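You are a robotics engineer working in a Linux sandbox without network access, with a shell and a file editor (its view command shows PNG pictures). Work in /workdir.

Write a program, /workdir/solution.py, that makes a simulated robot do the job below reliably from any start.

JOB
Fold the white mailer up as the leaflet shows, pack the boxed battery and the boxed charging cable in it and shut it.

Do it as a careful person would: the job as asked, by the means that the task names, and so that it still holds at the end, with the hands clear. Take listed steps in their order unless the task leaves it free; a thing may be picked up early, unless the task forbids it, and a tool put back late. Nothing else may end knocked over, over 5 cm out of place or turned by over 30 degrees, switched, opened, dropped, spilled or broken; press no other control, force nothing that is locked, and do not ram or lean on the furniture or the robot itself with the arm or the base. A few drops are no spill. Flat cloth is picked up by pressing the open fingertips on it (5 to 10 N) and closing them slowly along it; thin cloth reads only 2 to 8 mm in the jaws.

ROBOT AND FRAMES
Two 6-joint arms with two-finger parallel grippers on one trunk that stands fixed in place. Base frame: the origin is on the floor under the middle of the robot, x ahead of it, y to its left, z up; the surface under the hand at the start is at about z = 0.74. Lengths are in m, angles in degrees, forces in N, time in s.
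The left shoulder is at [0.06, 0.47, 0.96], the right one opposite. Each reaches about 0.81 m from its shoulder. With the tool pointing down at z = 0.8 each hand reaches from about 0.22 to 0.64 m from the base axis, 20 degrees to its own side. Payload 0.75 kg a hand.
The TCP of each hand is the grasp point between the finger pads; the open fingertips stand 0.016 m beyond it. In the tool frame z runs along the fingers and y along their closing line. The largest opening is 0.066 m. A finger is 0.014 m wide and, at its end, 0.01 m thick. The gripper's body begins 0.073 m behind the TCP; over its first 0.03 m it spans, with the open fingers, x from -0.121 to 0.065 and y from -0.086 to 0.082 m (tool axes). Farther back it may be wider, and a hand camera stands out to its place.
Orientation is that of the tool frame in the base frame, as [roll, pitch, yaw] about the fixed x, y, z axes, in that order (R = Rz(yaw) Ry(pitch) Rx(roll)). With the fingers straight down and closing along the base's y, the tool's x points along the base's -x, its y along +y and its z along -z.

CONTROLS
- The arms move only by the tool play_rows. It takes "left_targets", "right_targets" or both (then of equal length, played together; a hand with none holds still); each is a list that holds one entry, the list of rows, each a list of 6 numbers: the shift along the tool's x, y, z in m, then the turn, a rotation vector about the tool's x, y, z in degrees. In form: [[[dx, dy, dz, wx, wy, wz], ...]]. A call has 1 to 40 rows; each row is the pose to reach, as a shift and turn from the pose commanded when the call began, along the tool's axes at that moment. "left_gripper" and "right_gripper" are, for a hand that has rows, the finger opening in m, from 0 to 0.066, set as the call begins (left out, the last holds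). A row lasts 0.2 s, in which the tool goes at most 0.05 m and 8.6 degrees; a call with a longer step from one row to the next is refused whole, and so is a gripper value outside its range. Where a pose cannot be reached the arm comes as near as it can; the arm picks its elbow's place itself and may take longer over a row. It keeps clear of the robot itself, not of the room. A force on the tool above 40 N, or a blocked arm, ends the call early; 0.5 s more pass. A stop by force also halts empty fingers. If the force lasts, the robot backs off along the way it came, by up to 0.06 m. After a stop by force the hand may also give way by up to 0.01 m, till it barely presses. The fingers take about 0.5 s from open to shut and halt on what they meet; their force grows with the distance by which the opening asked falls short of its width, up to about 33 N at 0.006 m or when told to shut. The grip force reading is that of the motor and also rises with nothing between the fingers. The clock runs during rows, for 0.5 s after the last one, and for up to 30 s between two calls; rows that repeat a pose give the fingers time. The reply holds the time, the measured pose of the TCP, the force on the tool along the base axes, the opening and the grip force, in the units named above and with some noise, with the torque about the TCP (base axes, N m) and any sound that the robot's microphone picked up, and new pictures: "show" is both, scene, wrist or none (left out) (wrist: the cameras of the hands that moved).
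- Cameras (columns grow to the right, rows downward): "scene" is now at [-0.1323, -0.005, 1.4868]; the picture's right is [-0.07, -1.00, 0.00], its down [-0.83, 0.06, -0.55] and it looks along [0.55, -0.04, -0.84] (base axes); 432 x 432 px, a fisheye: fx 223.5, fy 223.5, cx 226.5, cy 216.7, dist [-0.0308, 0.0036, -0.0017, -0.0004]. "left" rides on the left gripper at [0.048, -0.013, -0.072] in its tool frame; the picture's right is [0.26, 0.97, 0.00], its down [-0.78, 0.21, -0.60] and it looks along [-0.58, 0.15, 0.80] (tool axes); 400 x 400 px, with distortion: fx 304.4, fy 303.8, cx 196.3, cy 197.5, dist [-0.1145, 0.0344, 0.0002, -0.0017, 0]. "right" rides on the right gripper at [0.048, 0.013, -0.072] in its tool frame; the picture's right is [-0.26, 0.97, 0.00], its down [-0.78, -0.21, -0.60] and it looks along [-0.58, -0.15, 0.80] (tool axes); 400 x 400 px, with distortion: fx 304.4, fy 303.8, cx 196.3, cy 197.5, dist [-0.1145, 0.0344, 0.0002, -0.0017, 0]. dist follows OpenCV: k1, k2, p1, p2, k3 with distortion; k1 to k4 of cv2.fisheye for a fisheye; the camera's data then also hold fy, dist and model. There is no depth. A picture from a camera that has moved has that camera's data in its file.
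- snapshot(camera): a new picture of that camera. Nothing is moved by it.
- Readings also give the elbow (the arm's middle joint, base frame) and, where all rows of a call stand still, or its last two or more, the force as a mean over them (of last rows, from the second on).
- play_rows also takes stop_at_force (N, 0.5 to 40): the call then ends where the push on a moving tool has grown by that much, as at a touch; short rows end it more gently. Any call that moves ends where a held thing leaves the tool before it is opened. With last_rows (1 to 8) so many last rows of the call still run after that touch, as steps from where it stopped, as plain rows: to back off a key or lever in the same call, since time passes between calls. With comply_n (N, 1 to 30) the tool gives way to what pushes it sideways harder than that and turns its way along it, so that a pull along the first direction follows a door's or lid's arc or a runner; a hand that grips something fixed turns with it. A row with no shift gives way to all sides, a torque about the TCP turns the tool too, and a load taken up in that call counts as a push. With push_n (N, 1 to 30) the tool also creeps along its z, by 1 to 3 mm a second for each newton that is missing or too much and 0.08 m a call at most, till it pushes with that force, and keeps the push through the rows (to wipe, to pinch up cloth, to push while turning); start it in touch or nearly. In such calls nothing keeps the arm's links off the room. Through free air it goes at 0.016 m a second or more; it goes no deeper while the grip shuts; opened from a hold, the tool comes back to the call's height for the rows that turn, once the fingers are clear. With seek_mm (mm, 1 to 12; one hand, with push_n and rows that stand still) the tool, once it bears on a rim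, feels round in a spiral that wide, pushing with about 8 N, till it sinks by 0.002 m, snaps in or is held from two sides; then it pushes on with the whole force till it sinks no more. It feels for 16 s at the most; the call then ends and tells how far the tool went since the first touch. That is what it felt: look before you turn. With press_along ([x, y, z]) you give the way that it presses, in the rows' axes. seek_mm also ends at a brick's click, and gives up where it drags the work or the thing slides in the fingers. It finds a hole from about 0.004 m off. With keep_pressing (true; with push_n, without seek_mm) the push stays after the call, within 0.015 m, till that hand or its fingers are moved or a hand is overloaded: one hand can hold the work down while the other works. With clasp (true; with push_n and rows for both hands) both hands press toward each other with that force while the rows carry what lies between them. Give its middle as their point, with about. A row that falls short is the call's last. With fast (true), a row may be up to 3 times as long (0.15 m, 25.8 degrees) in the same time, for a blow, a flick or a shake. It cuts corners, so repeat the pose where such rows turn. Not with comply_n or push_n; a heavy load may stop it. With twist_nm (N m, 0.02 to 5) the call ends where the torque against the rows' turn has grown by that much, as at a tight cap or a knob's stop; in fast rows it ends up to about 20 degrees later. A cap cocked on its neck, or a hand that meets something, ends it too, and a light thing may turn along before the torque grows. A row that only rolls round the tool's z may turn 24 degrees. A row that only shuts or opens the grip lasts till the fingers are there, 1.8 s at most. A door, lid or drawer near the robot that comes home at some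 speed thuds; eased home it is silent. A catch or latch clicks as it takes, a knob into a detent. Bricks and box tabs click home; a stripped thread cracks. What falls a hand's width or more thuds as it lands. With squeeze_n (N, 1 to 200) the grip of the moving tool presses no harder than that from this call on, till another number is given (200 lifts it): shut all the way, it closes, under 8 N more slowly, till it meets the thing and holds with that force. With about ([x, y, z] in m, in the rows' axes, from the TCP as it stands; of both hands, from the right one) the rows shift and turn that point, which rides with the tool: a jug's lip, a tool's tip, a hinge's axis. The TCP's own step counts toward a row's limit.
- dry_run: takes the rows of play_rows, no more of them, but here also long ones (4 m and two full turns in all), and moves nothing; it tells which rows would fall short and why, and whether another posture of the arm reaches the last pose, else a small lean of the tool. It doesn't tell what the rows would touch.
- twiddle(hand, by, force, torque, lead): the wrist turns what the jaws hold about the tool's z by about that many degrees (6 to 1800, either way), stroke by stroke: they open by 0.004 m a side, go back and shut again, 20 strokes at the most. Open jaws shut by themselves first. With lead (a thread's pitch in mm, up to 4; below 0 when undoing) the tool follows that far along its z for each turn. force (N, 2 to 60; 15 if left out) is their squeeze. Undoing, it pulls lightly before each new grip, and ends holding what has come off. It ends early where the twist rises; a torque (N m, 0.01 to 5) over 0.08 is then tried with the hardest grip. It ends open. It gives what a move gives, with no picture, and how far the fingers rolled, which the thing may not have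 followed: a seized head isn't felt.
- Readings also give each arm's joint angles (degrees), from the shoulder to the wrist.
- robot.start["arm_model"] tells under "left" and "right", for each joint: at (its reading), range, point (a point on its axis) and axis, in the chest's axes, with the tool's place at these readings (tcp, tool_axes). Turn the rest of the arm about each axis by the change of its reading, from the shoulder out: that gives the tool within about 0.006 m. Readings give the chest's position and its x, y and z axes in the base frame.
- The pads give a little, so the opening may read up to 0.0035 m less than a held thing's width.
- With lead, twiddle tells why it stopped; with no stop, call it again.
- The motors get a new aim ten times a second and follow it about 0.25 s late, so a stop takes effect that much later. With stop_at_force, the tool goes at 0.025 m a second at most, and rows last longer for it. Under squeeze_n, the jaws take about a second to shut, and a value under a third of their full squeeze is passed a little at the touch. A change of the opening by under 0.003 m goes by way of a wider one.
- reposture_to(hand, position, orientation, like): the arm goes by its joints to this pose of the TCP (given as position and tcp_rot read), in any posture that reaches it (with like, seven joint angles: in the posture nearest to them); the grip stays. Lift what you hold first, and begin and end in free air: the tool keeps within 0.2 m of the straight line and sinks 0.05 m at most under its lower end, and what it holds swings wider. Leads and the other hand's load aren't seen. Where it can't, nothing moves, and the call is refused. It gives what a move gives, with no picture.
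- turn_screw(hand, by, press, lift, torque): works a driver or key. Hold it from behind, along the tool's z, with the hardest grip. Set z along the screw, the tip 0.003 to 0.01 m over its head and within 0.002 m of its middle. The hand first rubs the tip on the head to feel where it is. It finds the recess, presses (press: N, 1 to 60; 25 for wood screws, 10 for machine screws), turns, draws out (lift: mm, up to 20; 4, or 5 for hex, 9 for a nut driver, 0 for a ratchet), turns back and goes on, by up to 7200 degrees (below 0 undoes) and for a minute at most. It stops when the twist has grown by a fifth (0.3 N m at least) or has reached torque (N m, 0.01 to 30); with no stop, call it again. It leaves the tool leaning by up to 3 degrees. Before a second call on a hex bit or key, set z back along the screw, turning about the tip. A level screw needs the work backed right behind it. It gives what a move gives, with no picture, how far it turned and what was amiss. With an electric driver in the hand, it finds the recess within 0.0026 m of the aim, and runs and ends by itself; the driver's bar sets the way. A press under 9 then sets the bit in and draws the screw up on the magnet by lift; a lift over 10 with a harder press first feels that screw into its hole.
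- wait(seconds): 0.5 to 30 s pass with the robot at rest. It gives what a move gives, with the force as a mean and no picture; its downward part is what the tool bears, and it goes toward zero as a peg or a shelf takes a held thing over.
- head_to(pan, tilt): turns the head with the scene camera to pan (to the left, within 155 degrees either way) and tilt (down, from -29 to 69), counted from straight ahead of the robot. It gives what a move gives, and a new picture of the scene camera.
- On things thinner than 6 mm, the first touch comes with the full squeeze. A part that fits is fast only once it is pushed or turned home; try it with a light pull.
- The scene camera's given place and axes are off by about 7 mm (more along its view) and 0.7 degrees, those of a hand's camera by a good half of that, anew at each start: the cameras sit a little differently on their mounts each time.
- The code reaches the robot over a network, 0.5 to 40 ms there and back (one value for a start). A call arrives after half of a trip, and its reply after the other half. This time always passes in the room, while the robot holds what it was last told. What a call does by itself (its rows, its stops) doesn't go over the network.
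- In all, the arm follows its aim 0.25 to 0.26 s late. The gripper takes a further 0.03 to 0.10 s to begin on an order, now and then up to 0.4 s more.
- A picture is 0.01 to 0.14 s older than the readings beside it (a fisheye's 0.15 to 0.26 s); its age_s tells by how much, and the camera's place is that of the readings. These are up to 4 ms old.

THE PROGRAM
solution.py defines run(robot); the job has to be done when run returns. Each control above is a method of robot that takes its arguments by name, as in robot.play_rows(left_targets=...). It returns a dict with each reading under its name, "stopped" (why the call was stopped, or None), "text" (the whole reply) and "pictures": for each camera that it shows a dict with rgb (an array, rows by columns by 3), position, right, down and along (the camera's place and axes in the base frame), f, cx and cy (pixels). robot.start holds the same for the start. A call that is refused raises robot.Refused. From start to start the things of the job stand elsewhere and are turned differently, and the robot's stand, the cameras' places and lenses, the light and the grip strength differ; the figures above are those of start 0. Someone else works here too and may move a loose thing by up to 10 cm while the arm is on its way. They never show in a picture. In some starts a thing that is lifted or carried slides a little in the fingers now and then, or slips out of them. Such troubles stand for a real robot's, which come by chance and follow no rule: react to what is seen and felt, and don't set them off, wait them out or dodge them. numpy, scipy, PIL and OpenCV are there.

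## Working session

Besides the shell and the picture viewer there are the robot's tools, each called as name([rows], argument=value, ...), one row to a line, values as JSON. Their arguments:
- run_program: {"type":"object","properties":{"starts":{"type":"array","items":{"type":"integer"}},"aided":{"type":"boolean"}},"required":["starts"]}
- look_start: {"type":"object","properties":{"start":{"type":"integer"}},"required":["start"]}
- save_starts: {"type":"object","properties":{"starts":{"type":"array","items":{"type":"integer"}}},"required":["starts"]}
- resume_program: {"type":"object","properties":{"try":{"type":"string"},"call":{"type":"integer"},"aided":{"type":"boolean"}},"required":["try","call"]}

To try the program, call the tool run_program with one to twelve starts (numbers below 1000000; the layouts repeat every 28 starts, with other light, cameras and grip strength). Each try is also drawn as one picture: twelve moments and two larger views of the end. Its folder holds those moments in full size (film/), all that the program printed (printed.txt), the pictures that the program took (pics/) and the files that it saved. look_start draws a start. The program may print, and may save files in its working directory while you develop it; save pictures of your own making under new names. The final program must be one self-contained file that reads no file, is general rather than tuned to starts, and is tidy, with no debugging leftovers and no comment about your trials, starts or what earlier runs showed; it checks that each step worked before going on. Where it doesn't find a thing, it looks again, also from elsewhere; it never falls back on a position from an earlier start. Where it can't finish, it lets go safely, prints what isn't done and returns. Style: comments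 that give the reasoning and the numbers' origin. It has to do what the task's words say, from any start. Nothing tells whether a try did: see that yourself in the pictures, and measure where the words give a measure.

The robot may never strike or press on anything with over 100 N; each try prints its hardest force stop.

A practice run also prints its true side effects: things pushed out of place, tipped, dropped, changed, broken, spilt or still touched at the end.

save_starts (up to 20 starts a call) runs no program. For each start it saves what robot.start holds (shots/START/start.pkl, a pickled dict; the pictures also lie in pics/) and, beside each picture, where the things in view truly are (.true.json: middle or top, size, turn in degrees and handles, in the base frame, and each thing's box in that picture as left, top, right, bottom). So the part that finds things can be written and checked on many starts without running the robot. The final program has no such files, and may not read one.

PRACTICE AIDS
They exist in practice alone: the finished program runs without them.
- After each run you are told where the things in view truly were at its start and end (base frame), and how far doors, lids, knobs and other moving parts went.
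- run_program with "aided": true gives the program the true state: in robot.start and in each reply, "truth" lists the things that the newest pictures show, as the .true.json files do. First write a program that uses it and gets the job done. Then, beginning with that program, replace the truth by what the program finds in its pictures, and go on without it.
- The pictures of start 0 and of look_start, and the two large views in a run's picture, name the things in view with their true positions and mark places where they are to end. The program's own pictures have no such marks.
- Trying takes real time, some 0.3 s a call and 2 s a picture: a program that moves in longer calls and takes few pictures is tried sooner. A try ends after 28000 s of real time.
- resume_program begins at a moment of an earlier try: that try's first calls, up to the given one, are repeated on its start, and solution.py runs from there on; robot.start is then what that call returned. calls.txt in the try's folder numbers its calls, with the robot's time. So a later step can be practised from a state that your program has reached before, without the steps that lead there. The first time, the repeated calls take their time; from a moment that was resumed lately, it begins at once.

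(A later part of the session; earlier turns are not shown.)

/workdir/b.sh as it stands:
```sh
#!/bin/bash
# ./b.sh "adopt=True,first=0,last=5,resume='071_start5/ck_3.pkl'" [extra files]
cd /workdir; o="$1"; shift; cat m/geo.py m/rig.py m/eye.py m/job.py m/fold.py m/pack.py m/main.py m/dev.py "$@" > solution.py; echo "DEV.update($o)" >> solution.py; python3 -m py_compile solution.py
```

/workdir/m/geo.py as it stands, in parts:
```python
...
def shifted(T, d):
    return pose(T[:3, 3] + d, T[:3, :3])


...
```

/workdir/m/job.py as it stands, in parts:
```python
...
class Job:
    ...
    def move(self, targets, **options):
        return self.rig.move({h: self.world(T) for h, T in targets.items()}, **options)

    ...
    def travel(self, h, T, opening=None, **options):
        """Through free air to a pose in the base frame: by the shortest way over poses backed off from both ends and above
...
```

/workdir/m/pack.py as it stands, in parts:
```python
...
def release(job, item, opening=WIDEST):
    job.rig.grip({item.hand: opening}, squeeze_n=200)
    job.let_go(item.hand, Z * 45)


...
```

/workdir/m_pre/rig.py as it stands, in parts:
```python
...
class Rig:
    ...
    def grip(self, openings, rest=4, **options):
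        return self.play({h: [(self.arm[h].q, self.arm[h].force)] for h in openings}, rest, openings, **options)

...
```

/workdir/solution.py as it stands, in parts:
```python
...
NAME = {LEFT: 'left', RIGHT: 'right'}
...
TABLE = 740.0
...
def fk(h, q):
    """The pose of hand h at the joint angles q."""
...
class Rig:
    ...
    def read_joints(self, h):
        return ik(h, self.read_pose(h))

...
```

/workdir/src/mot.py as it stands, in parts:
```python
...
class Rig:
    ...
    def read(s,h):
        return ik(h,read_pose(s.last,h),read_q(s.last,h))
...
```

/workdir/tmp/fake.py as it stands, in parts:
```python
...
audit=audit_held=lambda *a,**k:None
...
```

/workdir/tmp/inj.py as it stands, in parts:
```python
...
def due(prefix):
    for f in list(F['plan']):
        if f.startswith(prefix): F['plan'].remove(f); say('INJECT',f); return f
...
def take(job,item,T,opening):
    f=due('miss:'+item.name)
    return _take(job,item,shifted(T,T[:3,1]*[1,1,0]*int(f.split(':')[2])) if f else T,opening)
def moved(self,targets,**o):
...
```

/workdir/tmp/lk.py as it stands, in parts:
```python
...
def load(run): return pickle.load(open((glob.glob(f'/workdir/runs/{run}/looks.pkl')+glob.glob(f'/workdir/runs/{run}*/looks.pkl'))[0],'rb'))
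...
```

```bash
cd /workdir; python3 - <<'EOF'
import pickle,numpy as np
np.set_printoptions(precision=1,suppress=True,linewidth=200)
for r in pickle.load(open('/workdir/runs/079_start88/looks.pkl','rb')):
    if r['kind']=='item' and 362<=r['n']<=368: print(r['n'],r['place'],r['tplace'],r['view']['camera'][:3,3])
for e in pickle.load(open('/workdir/runs/079_start88/log.pkl','rb')):
    if e['n'] in(362,364,366): print(e['n'],e['r']['text'][:300].replace('\n',' | '))
EOF
grep -h "^I .*share 1.00\|^I .*share 0.9" runs/07[5679]*/out.txt | python3 -c "
import sys,re
E=[]
for l in sys.stdin:
    m=re.search(r'err \[(.*)\]',l)
    if m: v=list(map(float,m[1].split())); E.append((max(abs(v[0]),abs(v[1])),l.strip()))
E.sort(); print(len(E)); [print(e[1]) for e in E[-5:]]"
```

```text
362 [ 324. -376.   60.] [ 322.2 -375.5 -117. ] [ 305.2 -354.7  927.5]
364 [ 347.8 -372.    60. ] [ 361.2 -365.5 -115. ] [ 304.2 -351.2  899.4]
366 [ 416.6 -358.1   66. ] [ 415.2 -353.5 -115. ] [ 375.5 -286.   908.6]
368 [ 416.7 -355.8   66. ] [ 415.2 -353.5 -115. ] [ 379.6 -409.5  920.4]
362 taken
364 taken
366 taken
260
I 366 cable score 0.47 share 0.97 n 145 z 0.8 err [-6.2 -1.8  1.3]
I 364 battery score 0.55 share 1.00 n 200 z -2.4 err [-14.6  -4.6  -1.6]
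I 424 battery score 0.42 share 0.99 n 195 z -0.9 err [-10.8 -22.4  -0.6]
I 398 battery score 0.42 share 0.99 n 191 z -1.1 err [-11.  -22.5  -0.6]
I 411 battery score 0.42 share 0.99 n 203 z -0.9 err [-11.1 -22.6  -0.7]
```

```bash
cd /workdir; grep -l "I 424 battery score 0.42 share 0.99" runs/07*/out.txt; python3 - <<'EOF'
import pickle,glob,numpy as np
np.set_printoptions(precision=0,suppress=True,linewidth=200)
for f in sorted(glob.glob('/workdir/runs/07[5-9]*/looks.pkl')):
    L=[r for r in pickle.load(open(f,'rb')) if r['kind']=='item']
    for a,b in zip(L,L[1:]):
        if a['name']==b['name'] and 0<b['n']-a['n']<=3:
            k='tplace' if a['tplace'] is not None and b['tplace'] is not None else 'place' if '078' in f else None
            if k and np.linalg.norm(a[k][:2]-b[k][:2])>8: print(f.split('/')[-2],a['n'],a['name'],k,a[k],b[k])
EOF
```

```text
runs/075_start12/out.txt
076_start19 86 cable tplace [443. 282. -90.] [392. 281. -90.]
076_start19 88 cable tplace [392. 281. -90.] [371. 280. -90.]
076_start29 29 cable tplace [301. 159.  93.] [300. 220.  93.]
076_start29 31 cable tplace [300. 220.  93.] [300. 232.  93.]
077_start63 30 battery tplace [ 305. -344.   45.] [ 277. -398.   48.]
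077_start63 32 battery tplace [ 277. -398.   48.] [ 262. -428.   48.]
078_start140008 291 cable place [226.  -9. 120.] [309. -68.   6.]
078_start2800 288 cable place [304.  86. 156.] [305. -79.  30.]
078_start327 287 cable place [260. -67.  72.] [305. -73.   6.]
078_start34558 287 cable place [308.  84.  78.] [303. -80.  30.]
078_start93340 304 cable place [276. -67.  54.] [311. -75.  18.]
078_start9997 288 cable place [294.  76. 126.] [301. -83.  60.]
079_start88 362 battery tplace [ 322. -375. -117.] [ 361. -365. -115.]
079_start88 364 battery tplace [ 361. -365. -115.] [ 415. -353. -115.]
```

```bash
cd /workdir; export OMP_NUM_THREADS=1
python3 - <<'EOF'
t=open('/workdir/tmp/inj.py').read()
a=t.index('PLANS='); b=t.index('F={}')
t=t[:a]+'''PLANS=[('drop:cable:0.6','lid14'),('drop:battery:0.6','move:11:45,-50,0'),('drop:battery:0.8','lid10'),('drop:cable:0.8','move:10:40,45,-8'),
       ('miss:cable:14','drop:battery:0.5','lid12'),('tip:cable:14','move:8:-30,60,10'),('drop:battery:0.7','drop:cable:0.52','move:11:-15,50,10'),
       ('tip:battery:11','drop:cable:0.7')]
'''+t[b:]
t=t.replace('''    f=due('miss:'+item.name)
''','''    f=due('tip:'+item.name)
    if f:
        T=shifted(T,T[:3,1]*[1,1,0]*int(f.split(':')[2])); h=item.hand; item.taken=T
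        job.travel(h,shifted(T,Z*60),opening); job.rig.move({h:shifted(T,Z*4)},step=8); job.rig.move({h:T},step=2); job.rig.grip({h:0},squeeze_n=25); release(job,item); audit(job,'packed',h); return False
    f=due('miss:'+item.name)
''')
open('/workdir/tmp/inj.py','w').write(t)
EOF
./b.sh ""; python3 tmp/fake.py 2>&1 | tail -2; rm -rf tmp/locks/*; ./b.sh "" tmp/inj.py
```

```text
HANDS 284 17
(304, -8, -81) (345, 0, -90) ok 296 29.5 s
```

run_program(starts=[112,115,117,119,121,123,125,128], aided=true)

```text
start 112: the program ran to its end; ended at 1299 s after 665 calls; force stops 1, the hardest at 40 N; side effects: none; picture: runs/080_start112/film.png
truly, at the start (base frame, m): white mailer middle [0.354, -0.003, 0.741], turned -66.0 degrees; boxed battery middle [0.414, -0.304, 0.748], turned -157.0 degrees; white mailer inside top [0.357, -0.002, 0.742], turned -66.0 degrees; boxed charging cable middle [0.39, 0.247, 0.749], turned -104.0 degrees; white mailer right front ear middle [0.326, -0.139, 0.741], turned to -0.0 degrees (shut 90.0, open 0.0); white mailer right outer wall middle [0.403, -0.113, 0.741], turned to -0.0 degrees (shut 90.0, open 0.0); white mailer right wall top middle [0.416, -0.141, 0.741], turned to 0.0 degrees (shut 90.0, open 0.0); white mailer front wall middle [0.279, -0.037, 0.741], turned to 0.0 degrees (shut 90.0, open 0.0); white mailer right inner wall middle [0.429, -0.169, 0.741], turned to 0.0 degrees (shut 90.0, open 0.0); white mailer left wall top middle [0.292, 0.135, 0.741], turned to 0.0 degrees (shut 90.0, open 0.0); white mailer right back ear middle [0.473, -0.072, 0.741], turned to 0.0 degrees (shut 90.0, open 0.0); white mailer left outer wall middle [0.304, 0.106, 0.741], turned to -0.0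 degrees (shut 90.0, open 0.0); white mailer left inner wall middle [0.279, 0.163, 0.741], turned to 0.0 degrees (shut 90.0, open 0.0); white mailer left back ear middle [0.381, 0.132, 0.741], turned to 0.0 degrees (shut 90.0, open 0.0); white mailer back wall middle [0.429, 0.031, 0.741], turned to -0.0 degrees (shut 90.0, open 0.0); white mailer left front ear middle [0.234, 0.065, 0.741], turned to -0.0 degrees (shut 90.0, open 0.0)
truly, at the end (base frame, m): replacement screen middle [0.305, -0.483, 0.754], turned -90.0 degrees; purple phone middle [0.305, -0.575, 0.757], turned -90.0 degrees; pressure plate middle [0.465, -0.483, 0.757], turned -90.0 degrees; phone board middle [0.385, -0.575, 0.746], turned -90.0 degrees; folded blue t-shirt middle [0.405, 0.596, 0.769], turned -89.0 degrees; folded blue t-shirt middle [0.411, 0.588, 0.749], turned -91.0 degrees; foam pad middle [0.465, -0.575, 0.755], turned -90.0 degrees; bed pad middle [0.305, -0.667, 0.755], turned -90.0 degrees; end stop middle [0.43, -0.669, 0.76], turned -90.0 degrees; white mailer left outer wall middle [0.316, 0.085, 0.77], turned to 89.5 degrees (shut 90.0, open 0.0); white mailer left back ear middle [0.348, 0.085, 0.769], turned to 89.4 degrees (shut 90.0, open 0.0); end stop middle [0.498, -0.669, 0.76], turned -90.0 degrees; white mailer lid middle [0.329, -0.005, 0.799], turned to 93.0 degrees (shut 90.0, open 0.0)
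truly, parts that move: white mailer right front ear turns from 90 (shut) to 0 (open) degrees: -0 at the start, -22.7 to 149.6 on the way, 89.5 at the end; white mailer right outer wall turns from 90 (shut) to 0 (open) degrees: -0 at the start, -2.9 to 90.5 on the way, 89.5 at the end; white mailer right wall top turns from 90 (shut) to 0 (open) degrees: 0 at the start, -1 to 103.5 on the way, 89.1 at the end; white mailer front wall turns from 90 (shut) to 0 (open) degrees: 0 at the start, 0 to 147.5 on the way, 88.9 at the end; white mailer right inner wall turns from 90 (shut) to 0 (open) degrees: 0 at the start, 0 to 108.6 on the way, 90.2 at the end; white mailer left wall top turns from 90 (shut) to 0 (open) degrees: 0 at the start, 0 to 103.1 on the way, 90 at the end; white mailer right back ear turns from 90 (shut) to 0 (open) degrees: 0 at the start, -24 to 150.4 on the way, 89.4 at the end; white mailer left outer wall turns from 90 (shut) to 0 (open) degrees: -0 at the start, -0 to 90.5 on the way, 89.5 at the end
Trying to lay it straight: stopped in row 5 (left hand): the force on the tool passed its limit at 40 N (the readings are from after the stop); the commanded pose is now the measured one.

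start 115: the program ran to its end; ended at 1430 s after 709 calls; force stops 2, the hardest at 51 N; side effects: none; picture: runs/080_start115/film.png
truly, at the start (base frame, m): white mailer middle [0.351, -0.007, 0.741], turned -56.0 degrees; boxed battery middle [0.363, -0.34, 0.748], turned 131.0 degrees; white mailer inside top [0.354, -0.004, 0.742], turned -56.0 degrees; boxed charging cable middle [0.379, 0.253, 0.749], turned 56.0 degrees; white mailer left back ear middle [0.356, 0.131, 0.741], turned to 0.0 degrees (shut 90.0, open 0.0); white mailer left lid wing middle [0.431, 0.172, 0.741], turned to 0.0 degrees (shut 90.0, open 0.0); white mailer back wall middle [0.42, 0.039, 0.741], turned to -0.0 degrees (shut 90.0, open 0.0); white mailer lid middle [0.487, 0.084, 0.741], turned to -0.0 degrees (shut 90.0, open 0.0); white mailer left outer wall middle [0.284, 0.093, 0.741], turned to -0.0 degrees (shut 90.0, open 0.0); white mailer right front ear middle [0.346, -0.144, 0.741], turned to -0.0 degrees (shut 90.0, open 0.0); white mailer right wall top middle [0.435, -0.132, 0.741], turned to 0.0 degrees (shut 90.0, open 0.0); white mailer right inner wall middle [0.452, -0.158, 0.741], turned to 0.0 degrees (shut 90.0, open 0.0); white mailer left inner wall middle [0.25, 0.145, 0.741], turned to 0.0 degrees (shut 90.0, open 0.0); white mailer right outer wall middle [0.417, -0.106, 0.741], turned to -0.0 degrees (shut 90.0, open 0.0); white mailer tuck flap middle [0.552, 0.128, 0.741], turned to -0.0 degrees (shut 90.0, open 0.0); white mailer front wall middle [0.283, -0.052, 0.741], turned to 0.0 degrees (shut 90.0, open 0.0)
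truly, at the end (base frame, m): replacement screen middle [0.305, -0.533, 0.754], turned -90.0 degrees; folded blue t-shirt middle [0.405, 0.546, 0.769], turned -89.0 degrees; folded blue t-shirt middle [0.411, 0.538, 0.749], turned -91.0 degrees; pressure plate middle [0.465, -0.533, 0.757], turned -90.0 degrees; purple phone middle [0.305, -0.625, 0.757], turned -90.0 degrees; phone board middle [0.385, -0.625, 0.746], turned -90.0 degrees; foam pad middle [0.465, -0.625, 0.755], turned -90.0 degrees; white mailer left back ear middle [0.348, 0.081, 0.769], turned to 89.5 degrees (shut 90.0, open 0.0); white mailer left outer wall middle [0.317, 0.077, 0.77], turned to 89.5 degrees (shut 90.0, open 0.0); bed pad middle [0.305, -0.717, 0.755], turned -90.0 degrees; white mailer left lid wing middle [0.321, 0.068, 0.777], turned to 91.9 degrees (shut 90.0, open 0.0); end stop middle [0.43, -0.719, 0.76], turned -90.0 degrees; white mailer lid middle [0.341, -0.011, 0.798], turned to 93.0 degrees (shut 90.0, open 0.0); white mailer front wall middle [0.284, -0.024, 0.77], turned to 89.2 degrees (shut 90.0, open 0.0); end stop middle [0.498, -0.719, 0.76], turned -90.0 degrees
truly, parts that move: white mailer left back ear turns from 90 (shut) to 0 (open) degrees: 0 at the start, -72.8 to 147.1 on the way, 89.5 at the end; white mailer left lid wing turns from 90 (shut) to 0 (open) degrees: 0 at the start, 0 to 157.4 on the way, 91.9 at the end; white mailer back wall turns from 90 (shut) to 0 (open) degrees: -0 at the start, -0.1 to 102.9 on the way, 87.6 at the end; white mailer lid turns from 90 (shut) to 0 (open) degrees: -0 at the start, -9.4 to 93 on the way, 93 at the end; white mailer left outer wall turns from 90 (shut) to 0 (open) degrees: -0 at the start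, -0.1 to 90.6 on the way, 89.5 at the end; white mailer right front ear turns from 90 (shut) to 0 (open) degrees: -0 at the start, -23.2 to 148.4 on the way, 89.5 at the end; white mailer right wall top turns from 90 (shut) to 0 (open) degrees: 0 at the start, -0.9 to 103.3 on the way, 89.7 at the end; white mailer right inner wall turns from 90 (shut) to 0 (open) degrees: 0 at the start, 0 to 108.7 on the way, 89.6 at the end
Trying to lock the left side: stopped in row 7 (left hand): the force on the tool passed its limit at 44 N (the readings are from after the stop); the commanded pose is now the measured one.
Trying to lock the left side: stopped in row 7 (left hand): the force on the tool passed its limit at 51 N (the readings are from after the stop); the commanded pose is now the measured one.

start 117: the program ran to its end; ended at 1407 s after 655 calls; force stops 0; side effects: none; picture: runs/080_start117/film.png
truly, at the start (base frame, m): white mailer middle [0.304, -0.008, 0.741], turned -81.0 degrees; boxed battery middle [0.323, -0.343, 0.748], turned 127.0 degrees; white mailer inside top [0.308, -0.008, 0.742], turned -81.0 degrees; boxed charging cable middle [0.296, 0.302, 0.749], turned 161.0 degrees; white mailer right outer wall middle [0.321, -0.127, 0.741], turned to -0.0 degrees (shut 90.0, open 0.0); white mailer right wall top middle [0.326, -0.158, 0.741], turned to 0.0 degrees (shut 90.0, open 0.0); white mailer right inner wall middle [0.331, -0.188, 0.741], turned to 0.0 degrees (shut 90.0, open 0.0); white mailer right back ear middle [0.4, -0.107, 0.741], turned to 0.0 degrees (shut 90.0, open 0.0); white mailer right front ear middle [0.24, -0.131, 0.741], turned to -0.0 degrees (shut 90.0, open 0.0); white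 mailer back wall middle [0.385, 0.004, 0.741], turned to -0.0 degrees (shut 90.0, open 0.0); white mailer front wall middle [0.222, -0.02, 0.741], turned to 0.0 degrees (shut 90.0, open 0.0); white mailer right lid wing middle [0.483, -0.087, 0.741], turned to 0.0 degrees (shut 90.0, open 0.0); white mailer left wall top middle [0.281, 0.141, 0.741], turned to 0.0 degrees (shut 90.0, open 0.0); white mailer left outer wall middle [0.286, 0.11, 0.741], turned to -0.0 degrees (shut 90.0, open 0.0); white mailer left back ear middle [0.367, 0.114, 0.741], turned to 0.0 degrees (shut 90.0, open 0.0); white mailer left inner wall middle [0.277, 0.172, 0.741], turned to 0.0 degrees (shut 90.0, open 0.0)
truly, at the end (base frame, m): replacement screen middle [0.305, -0.533, 0.754], turned -90.0 degrees; folded blue t-shirt middle [0.405, 0.546, 0.769], turned -89.0 degrees; folded blue t-shirt middle [0.411, 0.538, 0.749], turned -91.0 degrees; pressure plate middle [0.465, -0.533, 0.757], turned -90.0 degrees; purple phone middle [0.305, -0.625, 0.757], turned -90.0 degrees; phone board middle [0.385, -0.625, 0.746], turned -90.0 degrees; foam pad middle [0.465, -0.625, 0.755], turned -90.0 degrees; white mailer left wall top middle [0.339, 0.09, 0.799], turned to 89.5 degrees (shut 90.0, open 0.0); white mailer left outer wall middle [0.339, 0.092, 0.77], turned to 89.5 degrees (shut 90.0, open 0.0); white mailer left lid wing middle [0.34, 0.082, 0.784], turned to 94.5 degrees (shut 90.0, open 0.0); white mailer left back ear middle [0.37, 0.091, 0.77], turned to 89.4 degrees (shut 90.0, open 0.0); bed pad middle [0.305, -0.717, 0.755], turned -90.0 degrees; end stop middle [0.43, -0.719, 0.76], turned -90.0 degrees; end stop middle [0.498, -0.719, 0.76], turned -90.0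 degrees; white mailer lid middle [0.349, 0.001, 0.805], turned to 87.0 degrees (shut 90.0, open 0.0)
truly, parts that move: white mailer right outer wall turns from 90 (shut) to 0 (open) degrees: -0 at the start, -4.4 to 90.5 on the way, 89.5 at the end; white mailer right wall top turns from 90 (shut) to 0 (open) degrees: 0 at the start, -0.5 to 103.2 on the way, 89.1 at the end; white mailer right inner wall turns from 90 (shut) to 0 (open) degrees: 0 at the start, 0 to 109.7 on the way, 90.2 at the end; white mailer right back ear turns from 90 (shut) to 0 (open) degrees: 0 at the start, -20.8 to 147.7 on the way, 89.4 at the end; white mailer right front ear turns from 90 (shut) to 0 (open) degrees: -0 at the start, -24.4 to 147.7 on the way, 89.5 at the end; white mailer back wall turns from 90 (shut) to 0 (open) degrees: -0 at the start, -0.1 to 102.5 on the way, 86.5 at the end; white mailer front wall turns from 90 (shut) to 0 (open) degrees: 0 at the start, 0 to 148.1 on the way, 89.5 at the end; white mailer right lid wing turns from 90 (shut) to 0 (open) degrees: 0 at the start, 0 to 160.2 on the way, 93.5 at the end
Trying to pack the battery: the battery could not be picked up.

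start 119: the program ran to its end; ended at 751 s after 381 calls; force stops 1, the hardest at 51 N; side effects: none; picture: runs/080_start119/film.png
truly, at the start (base frame, m): white mailer middle [0.349, -0.093, 0.741], turned -108.0 degrees; boxed battery middle [0.298, -0.35, 0.748], turned 45.0 degrees; white mailer inside top [0.353, -0.094, 0.742], turned -108.0 degrees; boxed charging cable middle [0.504, 0.246, 0.749], turned 80.0 degrees; white mailer left front ear middle [0.308, 0.039, 0.741], turned to -0.0 degrees (shut 90.0, open 0.0); white mailer left wall top middle [0.397, 0.051, 0.741], turned to 0.0 degrees (shut 90.0, open 0.0); white mailer left inner wall middle [0.407, 0.08, 0.741], turned to 0.0 degrees (shut 90.0, open 0.0); white mailer left outer wall middle [0.387, 0.021, 0.741], turned to -0.0 degrees (shut 90.0, open 0.0); white mailer right outer wall middle [0.312, -0.206, 0.741], turned to -0.0 degrees (shut 90.0, open 0.0); white mailer right wall top middle [0.302, -0.236, 0.741], turned to 0.0 degrees (shut 90.0, open 0.0); white mailer right back ear middle [0.391, -0.224, 0.741], turned to 0.0 degrees (shut 90.0, open 0.0); white mailer right inner wall middle [0.292, -0.265, 0.741], turned to 0.0 degrees (shut 90.0, open 0.0); white mailer left back ear middle [0.461, -0.012, 0.741], turned to 0.0 degrees (shut 90.0, open 0.0); white mailer front wall middle [0.271, -0.067, 0.741], turned to 0.0 degrees (shut 90.0, open 0.0); white mailer right front ear middle [0.238, -0.173, 0.741], turned to -0.0 degrees (shut 90.0, open 0.0); white mailer right lid wing middle [0.474, -0.243, 0.741], turned to 0.0 degrees (shut 90.0, open 0.0)
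truly, at the end (base frame, m): white mailer middle [0.346, -0.011, 0.741], turned -92.0 degrees; boxed battery middle [0.244, -0.357, 0.748], turned 51.0 degrees; white mailer inside top [0.35, -0.011, 0.742], turned -92.0 degrees; boxed charging cable middle [0.504, 0.246, 0.749], turned 80.0 degrees; replacement screen middle [0.305, -0.533, 0.754], turned -90.0 degrees; folded blue t-shirt middle [0.405, 0.546, 0.769], turned -89.0 degrees; folded blue t-shirt middle [0.411, 0.538, 0.749], turned -91.0 degrees; pressure plate middle [0.465, -0.533, 0.757], turned -90.0 degrees; purple phone middle [0.305, -0.625, 0.757], turned -90.0 degrees; white mailer right lid wing middle [0.401, -0.117, 0.853], turned to 0.1 degrees (shut 90.0, open 0.0); phone board middle [0.385, -0.625, 0.746], turned -90.0 degrees; white mailer left lid wing middle [0.409, 0.091, 0.853], turned to 0.9 degrees (shut 90.0, open 0.0); white mailer right wall top middle [0.343, -0.1, 0.799], turned to 89.3 degrees (shut 90.0, open 0.0); foam pad middle [0.465, -0.625, 0.755], turned -90.0 degrees; white mailer left wall top middle [0.35, 0.078, 0.799], turned to 89.5 degrees (shut 90.0, open 0.0); white mailer right inner wall middle [0.343, -0.097, 0.771], turned to 91.0 degrees (shut 90.0, open 0.0)
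truly, parts that move: white mailer left front ear turns from 90 (shut) to 0 (open) degrees: -0 at the start, -25 to 148.8 on the way, 89.5 at the end; white mailer left wall top turns from 90 (shut) to 0 (open) degrees: 0 at the start, -0.1 to 103.4 on the way, 89.5 at the end; white mailer left inner wall turns from 90 (shut) to 0 (open) degrees: 0 at the start, 0 to 106 on the way, 89.8 at the end; white mailer left outer wall turns from 90 (shut) to 0 (open) degrees: -0 at the start, -0.6 to 90.5 on the way, 89.5 at the end; white mailer right outer wall turns from 90 (shut) to 0 (open) degrees: -0 at the start, -3.9 to 90.5 on the way, 89.6 at the end; white mailer right wall top turns from 90 (shut) to 0 (open) degrees: 0 at the start, -0.6 to 103.4 on the way, 89.3 at the end; white mailer right back ear turns from 90 (shut) to 0 (open) degrees: 0 at the start, -21.3 to 148.9 on the way, 89.5 at the end; white mailer right inner wall turns from 90 (shut) to 0 (open) degrees: 0 at the start, 0 to 108.7 on the way, 91 at the end
Trying to lay it straight: stopped in row 9 (right hand): the force on the tool passed its limit at 51 N (the readings are from after the stop); the commanded pose is now the measured one.
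Trying to pack the battery: it found no way there; nothing moved.
Trying to pack the battery: it found no way there; nothing moved.
Trying to pack the battery: it found no way there; nothing moved.

start 121: the program ran to its end; ended at 1208 s after 590 calls; force stops 0; side effects: none; picture: runs/080_start121/film.png
truly, at the start (base frame, m): white mailer middle [0.35, 0.007, 0.741], turned -124.0 degrees; boxed battery middle [0.399, -0.312, 0.748], turned 23.0 degrees; white mailer inside top [0.353, 0.005, 0.742], turned -124.0 degrees; boxed charging cable middle [0.253, 0.338, 0.749], turned -25.0 degrees; white mailer left inner wall middle [0.451, 0.158, 0.741], turned to 0.0 degrees (shut 90.0, open 0.0); white mailer left front ear middle [0.345, 0.145, 0.741], turned to -0.0 degrees (shut 90.0, open 0.0); white mailer left wall top middle [0.434, 0.133, 0.741], turned to 0.0 degrees (shut 90.0, open 0.0); white mailer left outer wall middle [0.416, 0.107, 0.741], turned to -0.0 degrees (shut 90.0, open 0.0); white mailer right back ear middle [0.354, -0.131, 0.741], turned to 0.0 degrees (shut 90.0, open 0.0); white mailer right outer wall middle [0.283, -0.092, 0.741], turned to -0.0 degrees (shut 90.0, open 0.0); white mailer right wall top middle [0.265, -0.118, 0.741], turned to 0.0 degrees (shut 90.0, open 0.0); white mailer left back ear middle [0.479, 0.055, 0.741], turned to 0.0 degrees (shut 90.0, open 0.0); white mailer right inner wall middle [0.248, -0.144, 0.741], turned to 0.0 degrees (shut 90.0, open 0.0); white mailer right lid wing middle [0.429, -0.171, 0.741], turned to 0.0 degrees (shut 90.0, open 0.0); white mailer front wall middle [0.281, 0.053, 0.741], turned to 0.0 degrees (shut 90.0, open 0.0); white mailer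 back wall middle [0.418, -0.039, 0.741], turned to -0.0 degrees (shut 90.0, open 0.0)
truly, at the end (base frame, m): white mailer middle [0.36, 0.013, 0.741], turned -73.0 degrees; boxed battery middle [0.364, -0.035, 0.75], turned -73.0 degrees; white mailer inside top [0.364, 0.014, 0.742], turned -73.0 degrees; boxed charging cable middle [0.333, 0.06, 0.751], turned -74.0 degrees; replacement screen middle [0.305, -0.483, 0.754], turned -90.0 degrees; purple phone middle [0.305, -0.575, 0.757], turned -90.0 degrees; pressure plate middle [0.465, -0.483, 0.757], turned -90.0 degrees; folded blue t-shirt middle [0.405, 0.596, 0.769], turned -89.0 degrees; phone board middle [0.385, -0.575, 0.746], turned -90.0 degrees; folded blue t-shirt middle [0.411, 0.588, 0.749], turned -91.0 degrees; foam pad middle [0.465, -0.575, 0.755], turned -90.0 degrees; bed pad middle [0.305, -0.667, 0.755], turned -90.0 degrees; end stop middle [0.43, -0.669, 0.76], turned -90.0 degrees; white mailer right lid wing middle [0.423, -0.054, 0.854], turned to 91.3 degrees (shut 90.0, open 0.0); white mailer tuck flap middle [0.405, 0.026, 0.919], turned to 58.5 degrees (shut 90.0, open 0.0); white mailer right inner wall middle [0.384, -0.07, 0.771], turned to 90.3 degrees (shut 90.0, open 0.0)
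truly, parts that move: white mailer left inner wall turns from 90 (shut) to 0 (open) degrees: 0 at the start, 0 to 108.6 on the way, 84.2 at the end; white mailer left front ear turns from 90 (shut) to 0 (open) degrees: -0 at the start, -27.7 to 153 on the way, 90.1 at the end; white mailer left wall top turns from 90 (shut) to 0 (open) degrees: 0 at the start, -0.1 to 103.1 on the way, 95.1 at the end; white mailer left outer wall turns from 90 (shut) to 0 (open) degrees: -0 at the start, -0 to 90.5 on the way, 89.6 at the end; white mailer right back ear turns from 90 (shut) to 0 (open) degrees: 0 at the start, -22.5 to 147.1 on the way, 89.6 at the end; white mailer right outer wall turns from 90 (shut) to 0 (open) degrees: -0 at the start, -3.9 to 90.5 on the way, 89.5 at the end; white mailer right wall top turns from 90 (shut) to 0 (open) degrees: 0 at the start, -0.8 to 103.1 on the way, 89 at the end; white mailer left back ear turns from 90 (shut) to 0 (open) degrees: 0 at the start, -71.5 to 147.5 on the way, 89.4 at the end
Trying to shut the lid: a side wall could not be taken.
Trying to shut the lid: the right hand cannot reach a pose.
Trying to shut the lid: a side wall could not be taken.

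start 123: the program ran to its end; ended at 1257 s after 592 calls; force stops 1, the hardest at 40 N; side effects: none; picture: runs/080_start123/film.png
truly, at the start (base frame, m): white mailer middle [0.356, 0.086, 0.741], turned -102.0 degrees; boxed battery middle [0.336, -0.231, 0.748], turned -92.0 degrees; white mailer inside top [0.36, 0.085, 0.742], turned -102.0 degrees; boxed charging cable middle [0.383, 0.418, 0.749], turned -177.0 degrees; white mailer left inner wall middle [0.392, 0.265, 0.741], turned to 0.0 degrees (shut 90.0, open 0.0); white mailer right wall top middle [0.326, -0.062, 0.741], turned to 0.0 degrees (shut 90.0, open 0.0); white mailer right outer wall middle [0.332, -0.031, 0.741], turned to -0.0 degrees (shut 90.0, open 0.0); white mailer right inner wall middle [0.319, -0.092, 0.741], turned to 0.0 degrees (shut 90.0, open 0.0); white mailer right back ear middle [0.413, -0.04, 0.741], turned to 0.0 degrees (shut 90.0, open 0.0); white mailer right front ear middle [0.254, -0.007, 0.741], turned to -0.0 degrees (shut 90.0, open 0.0); white mailer left outer wall middle [0.38, 0.204, 0.741], turned to -0.0 degrees (shut 90.0, open 0.0); white mailer left back ear middle [0.458, 0.179, 0.741], turned to 0.0 degrees (shut 90.0, open 0.0); white mailer right lid wing middle [0.497, -0.049, 0.741], turned to 0.0 degrees (shut 90.0, open 0.0); white mailer back wall middle [0.437, 0.07, 0.741], turned to -0.0 degrees (shut 90.0, open 0.0); white mailer left front ear middle [0.299, 0.212, 0.741], turned to -0.0 degrees (shut 90.0, open 0.0); white mailer front wall middle [0.275, 0.103, 0.741], turned to 0.0 degrees (shut 90.0, open 0.0)
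truly, at the end (base frame, m): replacement screen middle [0.355, -0.383, 0.754], turned -90.0 degrees; purple phone middle [0.355, -0.475, 0.757], turned -90.0 degrees; phone board middle [0.435, -0.475, 0.746], turned -90.0 degrees; bed pad middle [0.355, -0.567, 0.755], turned -90.0 degrees; pressure plate middle [0.515, -0.383, 0.757], turned -90.0 degrees; foam pad middle [0.515, -0.475, 0.755], turned -90.0 degrees; end stop middle [0.48, -0.569, 0.76], turned -90.0 degrees; white mailer left outer wall middle [0.358, 0.11, 0.77], turned to 89.5 degrees (shut 90.0, open 0.0); white mailer left lid wing middle [0.36, 0.099, 0.777], turned to 97.4 degrees (shut 90.0, open 0.0); end stop middle [0.548, -0.569, 0.76], turned -90.0 degrees; white mailer left back ear middle [0.389, 0.109, 0.769], turned to 89.5 degrees (shut 90.0, open 0.0); folded blue t-shirt middle [0.455, 0.696, 0.769], turned -89.0 degrees; folded blue t-shirt middle [0.461, 0.688, 0.749], turned -91.0 degrees; white mailer lid middle [0.365, 0.019, 0.799], turned to 92.0 degrees (shut 90.0, open 0.0); white mailer front wall middle [0.31, 0.017, 0.77], turned to 91.2 degrees (shut 90.0, open 0.0)
truly, parts that move: white mailer left inner wall turns from 90 (shut) to 0 (open) degrees: 0 at the start, 0 to 109.4 on the way, 90.2 at the end; white mailer right wall top turns from 90 (shut) to 0 (open) degrees: 0 at the start, -1 to 102.7 on the way, 89.3 at the end; white mailer right outer wall turns from 90 (shut) to 0 (open) degrees: -0 at the start, -4.4 to 90.5 on the way, 89.5 at the end; white mailer right inner wall turns from 90 (shut) to 0 (open) degrees: 0 at the start, 0 to 95.5 on the way, 90.3 at the end; white mailer right back ear turns from 90 (shut) to 0 (open) degrees: 0 at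 the start, -17.7 to 148.9 on the way, 89.4 at the end; white mailer right front ear turns from 90 (shut) to 0 (open) degrees: -0 at the start, -25.8 to 150 on the way, 89.5 at the end; white mailer left outer wall turns from 90 (shut) to 0 (open) degrees: -0 at the start, -0 to 90.5 on the way, 89.5 at the end; white mailer left back ear turns from 90 (shut) to 0 (open) degrees: 0 at the start, -72.2 to 147.2 on the way, 89.5 at the end

start 125: the program ran to its end; ended at 917 s after 453 calls; force stops 2, the hardest at 42 N; side effects: none; picture: runs/080_start125/film.png
truly, at the start (base frame, m): white mailer middle [0.335, 0.02, 0.741], turned -86.0 degrees; boxed battery middle [0.378, -0.295, 0.748], turned -40.0 degrees; white mailer inside top [0.339, 0.02, 0.742], turned -86.0 degrees; boxed charging cable middle [0.254, 0.341, 0.749], turned 105.0 degrees; white mailer right wall top middle [0.345, -0.131, 0.741], turned to 0.0 degrees (shut 90.0, open 0.0); white mailer right inner wall middle [0.347, -0.162, 0.741], turned to 0.0 degrees (shut 90.0, open 0.0); white mailer right outer wall middle [0.343, -0.1, 0.741], turned to -0.0 degrees (shut 90.0, open 0.0); white mailer right front ear middle [0.262, -0.097, 0.741], turned to -0.0 degrees (shut 90.0, open 0.0); white mailer right back ear middle [0.423, -0.087, 0.741], turned to 0.0 degrees (shut 90.0, open 0.0); white mailer front wall middle [0.253, 0.015, 0.741], turned to 0.0 degrees (shut 90.0, open 0.0); white mailer left outer wall middle [0.328, 0.14, 0.741], turned to -0.0 degrees (shut 90.0, open 0.0); white mailer left wall top middle [0.326, 0.171, 0.741], turned to 0.0 degrees (shut 90.0, open 0.0); white mailer left inner wall middle [0.324, 0.202, 0.741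], turned to 0.0 degrees (shut 90.0, open 0.0); white mailer left front ear middle [0.248, 0.126, 0.741], turned to -0.0 degrees (shut 90.0, open 0.0); white mailer left back ear middle [0.409, 0.137, 0.741], turned to 0.0 degrees (shut 90.0, open 0.0); white mailer back wall middle [0.418, 0.025, 0.741], turned to -0.0 degrees (shut 90.0, open 0.0)
truly, at the end (base frame, m): white mailer middle [0.344, 0.008, 0.741], turned -88.0 degrees; boxed battery middle [0.337, -0.048, 0.75], turned 92.0 degrees; white mailer inside top [0.348, 0.008, 0.742], turned -88.0 degrees; boxed charging cable middle [0.236, 0.282, 0.749], turned 117.0 degrees; replacement screen middle [0.305, -0.483, 0.754], turned -90.0 degrees; purple phone middle [0.305, -0.575, 0.757], turned -90.0 degrees; pressure plate middle [0.465, -0.483, 0.757], turned -90.0 degrees; phone board middle [0.385, -0.575, 0.746], turned -90.0 degrees; folded blue t-shirt middle [0.405, 0.596, 0.769], turned -89.0 degrees; folded blue t-shirt middle [0.411, 0.588, 0.749], turned -91.0 degrees; white mailer left lid wing middle [0.4, 0.114, 0.853], turned to 1.1 degrees (shut 90.0, open 0.0); foam pad middle [0.465, -0.575, 0.755], turned -90.0 degrees; bed pad middle [0.305, -0.667, 0.755], turned -90.0 degrees; white mailer right lid wing middle [0.408, -0.094, 0.853], turned to 0.1 degrees (shut 90.0, open 0.0); end stop middle [0.43, -0.669, 0.76], turned -90.0 degrees; end stop middle [0.498, -0.669, 0.76], turned -90.0 degrees
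truly, parts that move: white mailer right wall top turns from 90 (shut) to 0 (open) degrees: 0 at the start, -1 to 103.1 on the way, 90.9 at the end; white mailer right inner wall turns from 90 (shut) to 0 (open) degrees: 0 at the start, 0 to 109.1 on the way, 89.4 at the end; white mailer right outer wall turns from 90 (shut) to 0 (open) degrees: -0 at the start, -3.6 to 90.5 on the way, 89.5 at the end; white mailer right front ear turns from 90 (shut) to 0 (open) degrees: -0 at the start, -20.7 to 149.4 on the way, 89.8 at the end; white mailer right back ear turns from 90 (shut) to 0 (open) degrees: 0 at the start, -20.5 to 149.2 on the way, 89.4 at the end; white mailer front wall turns from 90 (shut) to 0 (open) degrees: 0 at the start, 0 to 146.8 on the way, 89.7 at the end; white mailer left outer wall turns from 90 (shut) to 0 (open) degrees: -0 at the start, -0.1 to 90.5 on the way, 89.5 at the end; white mailer left wall top turns from 90 (shut) to 0 (open) degrees: 0 at the start, -0.2 to 103.2 on the way, 90.9 at the end
Trying to lock the left side: stopped in row 7 (left hand): the force on the tool passed its limit at 42 N (the readings are from after the stop); the commanded pose is now the measured one.
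Trying to pack the cable: stopped in row 9 (left hand): the force on the tool passed its limit at 40 N (the readings are from after the stop); the commanded pose is now the measured one.
Trying to pack the cable: it found no way there; nothing moved.
Trying to pack the cable: it found no way there; nothing moved.

start 128: the program ran to its end; ended at 1217 s after 588 calls; force stops 0; side effects: none; picture: runs/080_start128/film.png
truly, at the start (base frame, m): white mailer middle [0.311, -0.053, 0.741], turned -81.0 degrees; boxed battery middle [0.417, -0.309, 0.748], turned -11.0 degrees; white mailer inside top [0.315, -0.053, 0.742], turned -81.0 degrees; boxed charging cable middle [0.273, 0.239, 0.749], turned 72.0 degrees; white mailer right wall top middle [0.335, -0.203, 0.741], turned to 0.0 degrees (shut 90.0, open 0.0); white mailer left back ear middle [0.373, 0.07, 0.741], turned to 0.0 degrees (shut 90.0, open 0.0); white mailer right inner wall middle [0.34, -0.233, 0.741], turned to 0.0 degrees (shut 90.0, open 0.0); white mailer right outer wall middle [0.33, -0.172, 0.741], turned to -0.0 degrees (shut 90.0, open 0.0); white mailer left outer wall middle [0.292, 0.065, 0.741], turned to -0.0 degrees (shut 90.0, open 0.0); white mailer left wall top middle [0.287, 0.096, 0.741], turned to 0.0 degrees (shut 90.0, open 0.0); white mailer right back ear middle [0.409, -0.151, 0.741], turned to 0.0 degrees (shut 90.0, open 0.0); white mailer left inner wall middle [0.282, 0.126, 0.741], turned to 0.0 degrees (shut 90.0, open 0.0); white mailer back wall middle [0.393, -0.04, 0.741], turned to -0.0 degrees (shut 90.0, open 0.0); white mailer left lid wing middle [0.458, 0.075, 0.741], turned to 0.0 degrees (shut 90.0, open 0.0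); white mailer right front ear middle [0.249, -0.177, 0.741], turned to -0.0 degrees (shut 90.0, open 0.0); white mailer right lid wing middle [0.491, -0.13, 0.741], turned to 0.0 degrees (shut 90.0, open 0.0)
truly, at the end (base frame, m): replacement screen middle [0.305, -0.533, 0.754], turned -90.0 degrees; folded blue t-shirt middle [0.405, 0.546, 0.769], turned -89.0 degrees; folded blue t-shirt middle [0.411, 0.538, 0.749], turned -91.0 degrees; pressure plate middle [0.465, -0.533, 0.757], turned -90.0 degrees; purple phone middle [0.305, -0.625, 0.757], turned -90.0 degrees; phone board middle [0.385, -0.625, 0.746], turned -90.0 degrees; foam pad middle [0.465, -0.625, 0.755], turned -90.0 degrees; white mailer left lid wing middle [0.334, 0.075, 0.785], turned to 90.8 degrees (shut 90.0, open 0.0); white mailer left outer wall middle [0.332, 0.084, 0.77], turned to 89.5 degrees (shut 90.0, open 0.0); bed pad middle [0.305, -0.717, 0.755], turned -90.0 degrees; white mailer left back ear middle [0.364, 0.085, 0.77], turned to 89.4 degrees (shut 90.0, open 0.0); end stop middle [0.43, -0.719, 0.76], turned -90.0 degrees; white mailer lid middle [0.347, -0.006, 0.806], turned to 86.6 degrees (shut 90.0, open 0.0); white mailer tuck flap middle [0.292, -0.012, 0.787], turned to 91.3 degrees (shut 90.0, open 0.0); end stop middle [0.498, -0.719, 0.76], turned -90.0 degrees
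truly, parts that move: white mailer right wall top turns from 90 (shut) to 0 (open) degrees: 0 at the start, -0.6 to 102.9 on the way, 88.2 at the end; white mailer left back ear turns from 90 (shut) to 0 (open) degrees: 0 at the start, -72.9 to 145.3 on the way, 89.4 at the end; white mailer right inner wall turns from 90 (shut) to 0 (open) degrees: 0 at the start, 0 to 108.7 on the way, 91.1 at the end; white mailer right outer wall turns from 90 (shut) to 0 (open) degrees: -0 at the start, -3.9 to 90.5 on the way, 89.5 at the end; white mailer left outer wall turns from 90 (shut) to 0 (open) degrees: -0 at the start, -0 to 90.5 on the way, 89.5 at the end; white mailer left wall top turns from 90 (shut) to 0 (open) degrees: 0 at the start, 0 to 101.6 on the way, 90.1 at the end; white mailer right back ear turns from 90 (shut) to 0 (open) degrees: 0 at the start, -19.2 to 144.3 on the way, 89.4 at the end; white mailer left inner wall turns from 90 (shut) to 0 (open) degrees: 0 at the start, 0 to 108.9 on the way, 89.2 at the end
```

```bash
cd /workdir; cat > sq.sh <<'EOF'
#!/bin/bash
sed -E "s/ +/ /g; s/\[ /[/g; s/\. /  /g; s/ +/ /g; s/\.\]/]/g; s/the force on the tool passed its limit//; s/\(the readings are from after[^\[]*//; s/'//g" | cut -c1-${1:-170}
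EOF
chmod +x sq.sh; grep -H PLAN runs/080*/out.txt | sed 's/runs.080_//; s/.out.txt//' | ./sq.sh; for s in 115 125; do echo "# $s"; awk '/== 4 /{p=1} /== 5 /{p=0} p' runs/080_start$s/out.txt | grep -v "^sight\|^call" | grep -B4 -A3 TROUBLE | ./sq.sh 230; done
```

```text
start112:PLAN 4 [miss:cable:14, drop:battery:0.5, lid12]
start115:PLAN 0 [drop:cable:0.6, lid14]
start117:PLAN 6 [drop:battery:0.7, drop:cable:0.52, move:11:-15,50,10]
start119:PLAN 5 [tip:cable:14, move:8:-30,60,10]
start121:PLAN 3 [drop:cable:0.8, move:10:40,45,-8]
start123:PLAN 1 [drop:battery:0.6, move:11:45,-50,0]
start125:PLAN 2 [drop:battery:0.8, lid10]
start128:PLAN 7 [tip:battery:11, drop:cable:0.7]
# 115
T 160 pinch w1.5 off [-1.2 -0 -0.6] [1 0 0] front=90 back=86 Rbe=-8 Ro=0 Rt=-1
L 166 share 0.89 n 140 doubt 0.5 moved [-0.5 0.1 -0.6] err [0.5 -0.2 0.5] Lo=0/0 Lt=nan/0 Li=nan/0
T 173 peak (back ear, -1) off [-0.5 -0.3 -0.6] [-0 1 -2] back=83 Lbe=147
T 181 peak (front ear, -1) off [-0.7 -0.8 -0.8] [-2 1 -3] back=80 Lfe=149 Lbe=86
TROUBLE 188 Failed(stopped in row 7 (left hand):  at 44 N [<lambda>:1921, fold_side:1469, raise_side:1377, catch_edge:1178, moved:2102, move:942, move:450, play:432]
T 189 trouble off [-1 -0.7 -0.4] Lfe=87
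T 204 pinch w1.6 off [0.6 -0.3 -0.6] [-1 -2 -0] 
L 211 share 0.92 n 135 doubt 0.5 moved [0.1 -1.2 -0.4] err [0.6 -0.4 0.4] Lo=nan/0 Lt=nan/0 Li=nan/0
T 218 peak (back ear, -1) off [-0.9 -0.7 -0.6] [-1 0 -3] back=75 Lfe=92 Lbe=139
T 226 peak (front ear, -1) off [-0.9 -0.9 -0.6] [-2 1 -3] Lfe=148 Lbe=86
TROUBLE 233 Failed(stopped in row 7 (left hand):  at 51 N [<lambda>:1921, fold_side:1469, raise_side:1377, catch_edge:1178, moved:2102, move:942, move:450, play:432]
T 234 trouble off [-1.1 -0.9 -0.6] Lfe=88
T 249 pinch w1.6 off [-0 0.3 -0.7] [-1 -2 1] 
L 256 share 0.92 n 135 doubt 0.5 moved [0.5 -0.4 -0.7] err [0.7 -0.2 0.4] Lo=nan/0 Lt=nan/0 Li=nan/0
# 125
T 130 pinch w1.5 off [-4.2 -0.5 -0.2] [0 -0 -1] front=90 back=85 Rbe=-8 Ro=0
L 136 share 0.91 n 151 doubt 0.4 moved [-2.3 -0.2 0.5] err [0.4 0.3 -0.1] Lo=nan/0 Lt=nan/0 Li=nan/0
T 143 peak (back ear, -1) off [-0.2 -1.2 -0.4] [-0 1 -2] back=82 Lbe=147
T 151 peak (front ear, -1) off [0.2 -1.8 -0.4] [-2 0 -2] Lfe=148 Lbe=86
TROUBLE 158 Failed(stopped in row 7 (left hand):  at 42 N [<lambda>:1921, fold_side:1469, raise_side:1377, catch_edge:1178, moved:2102, move:942, move:450, play:432]
T 159 trouble off [-0.4 -0.7 -0.3] Lfe=87
T 174 pinch w1.6 off [-0.1 -0.5 0.1] [-1 -2 -0] back=80
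L 181 share 0.92 n 144 doubt 0.5 moved [-0.2 -0.3 -0.3] err [-0.1 -0.2 0.3] Lo=nan/0 Lt=nan/0 Li=nan/0
```

```bash
cd /workdir; export OMP_NUM_THREADS=1; sed -n 1178p solution.py; cat > tmp/ce.py <<'EOF'
import glob,pickle,re
exec(open('/workdir/solution.py').read().split('# ---- development only')[0])
np.set_printoptions(precision=1,suppress=True,linewidth=200)
def show(run,a,b,h):
    for e in pickle.load(open(f'/workdir/runs/{run}/log.pkl','rb')):
        r=e['r']
        if a<=e['n']<=b and 'left_position' in r:
            rig=object.__new__(Rig); rig.last=r; A=e['arm'][h]; T=fk(h,rig.read_joints(h)+A['zero']); M=fk(h,A['q']+A['zero'])
            print(' ',e['n'],e['name'][:5],'tip',T[:3,3]-Z*TABLE,'aim',M[:3,3]-Z*TABLE,'F',r[NAME[h]+'_wrist_force'],'S' if r['stopped'] else '')
if __name__=='__main__':
    show('080_start115',184,186,-1); show('080_start115',229,231,-1); show('080_start115',274,278,-1); print(); show('080_start125',154,156,-1);show('080_start125',199,203,-1)
EOF
python3 tmp/ce.py; grep -h "pass1 ('inner'" runs/080_start1{15,25}/out.txt | ./sq.sh 120; grep -h "pass1 ('inner', -1)" runs/0{77,78,79,80}*/out.txt | sed -E 's/.*sink (-?[0-9.]+).*/\1/' | sort -n | tr '\n' ' '
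```

```text
    job.move({h: [at(0, 8, sink), at(0, -7, sink)]}, step=3)
  184 play_ tip [329.  223.3  15.6] aim [329.2 222.9  16.4] F [-7.8, 10.1, 2.9] 
  185 play_ tip [328.6 224.1   1. ] aim [329.2 222.9  -2.6] F [-14.4, 15.0, 19.6] 
  186 play_ tip [329.2 224.4   2.2] aim [329.9 207.9  -0. ] F [0.4, 0.7, 2.0] S
  229 play_ tip [328.7 222.3  15.4] aim [329.8 221.3  16.4] F [-8.9, 10.5, 2.4] 
  230 play_ tip [329.4 221.3   1. ] aim [329.8 221.3  -2.6] F [-9.3, 9.8, 17.1] 
  231 play_ tip [329.4 221.1   1.3] aim [330.6 206.3  -0. ] F [-5.5, 7.2, 11.4] S
  274 play_ tip [332.1 222.   16.2] aim [332.1 220.9  16.4] F [-5.6, 8.6, 4.3] 
  275 play_ tip [333.6 219.7   1.1] aim [332.1 220.9  -2.6] F [-8.3, 8.8, 16.5] 
  276 play_ tip [334.  214.8   1.3] aim [332.7 205.9   0.1] F [-9.6, 19.7, 12.9] 
  277 play_ tip [335.  199.   34.5] aim [333.3 192.6  34.6] F [-3.8, 10.5, -5.9] 

  154 play_ tip [325.8 232.   17. ] aim [326.8 230.8  16.4] F [-6.4, 7.6, 4.8] 
  155 play_ tip [325.8 231.7   0.9] aim [326.8 230.8  -2.6] F [-12.1, 12.3, 18.2] 
  156 play_ tip [326.3 232.9   1.7] aim [327.2 215.8  -0.1] F [0.9, -1.1, 1.1] S
  199 play_ tip [326.1 231.6  15.5] aim [326.5 230.3  16.4] F [-7.9, 10.4, 5.1] 
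  200 play_ tip [326.2 230.2   0.7] aim [326.5 230.3  -2.6] F [-5.8, 5.5, 20.1] 
  201 play_ tip [326.6 229.7   1. ] aim [326.9 215.3  -0.3] F [-13.2, 29.1, 19.5] 
  202 play_ tip [328.3 208.3  33.9] aim [327.3 202.1  34.3] F [-2.5, 9.3, -7.4] 
T 279 pass1 (inner, -1) sink 1.3 off [-0.9 -1.2 -0.5] [-6 2 -0] Lt=14 Li=21
T 364 pass1 (inner, 1) sink 1.4 off [0.6 2.1 -0 ] [6 2 0] Rt=14 Ri=20
T 204 pass1 (inner, -1) sink 1.7 off [0.2 -2.1 -0.4] [-6 1 -0] Lt=14 Li=19
T 289 pass1 (inner, 1) sink 1.0 off [-0.5 1.2 0.2] [5 2 1] Rt=15 Ri=21
0.1 0.2 0.3 0.3 0.3 0.5 0.5 0.6 0.7 0.7 0.8 0.8 0.8 0.8 0.9 0.9 0.9 0.9 1.0 1.0 1.0 1.0 1.0 1.1 1.2 1.3 1.3 1.3 1.3 1.3 1.4 1.6 1.6 1.6 1.6 1.7 1.7 1.8 1.8 1.9 2.1 
```

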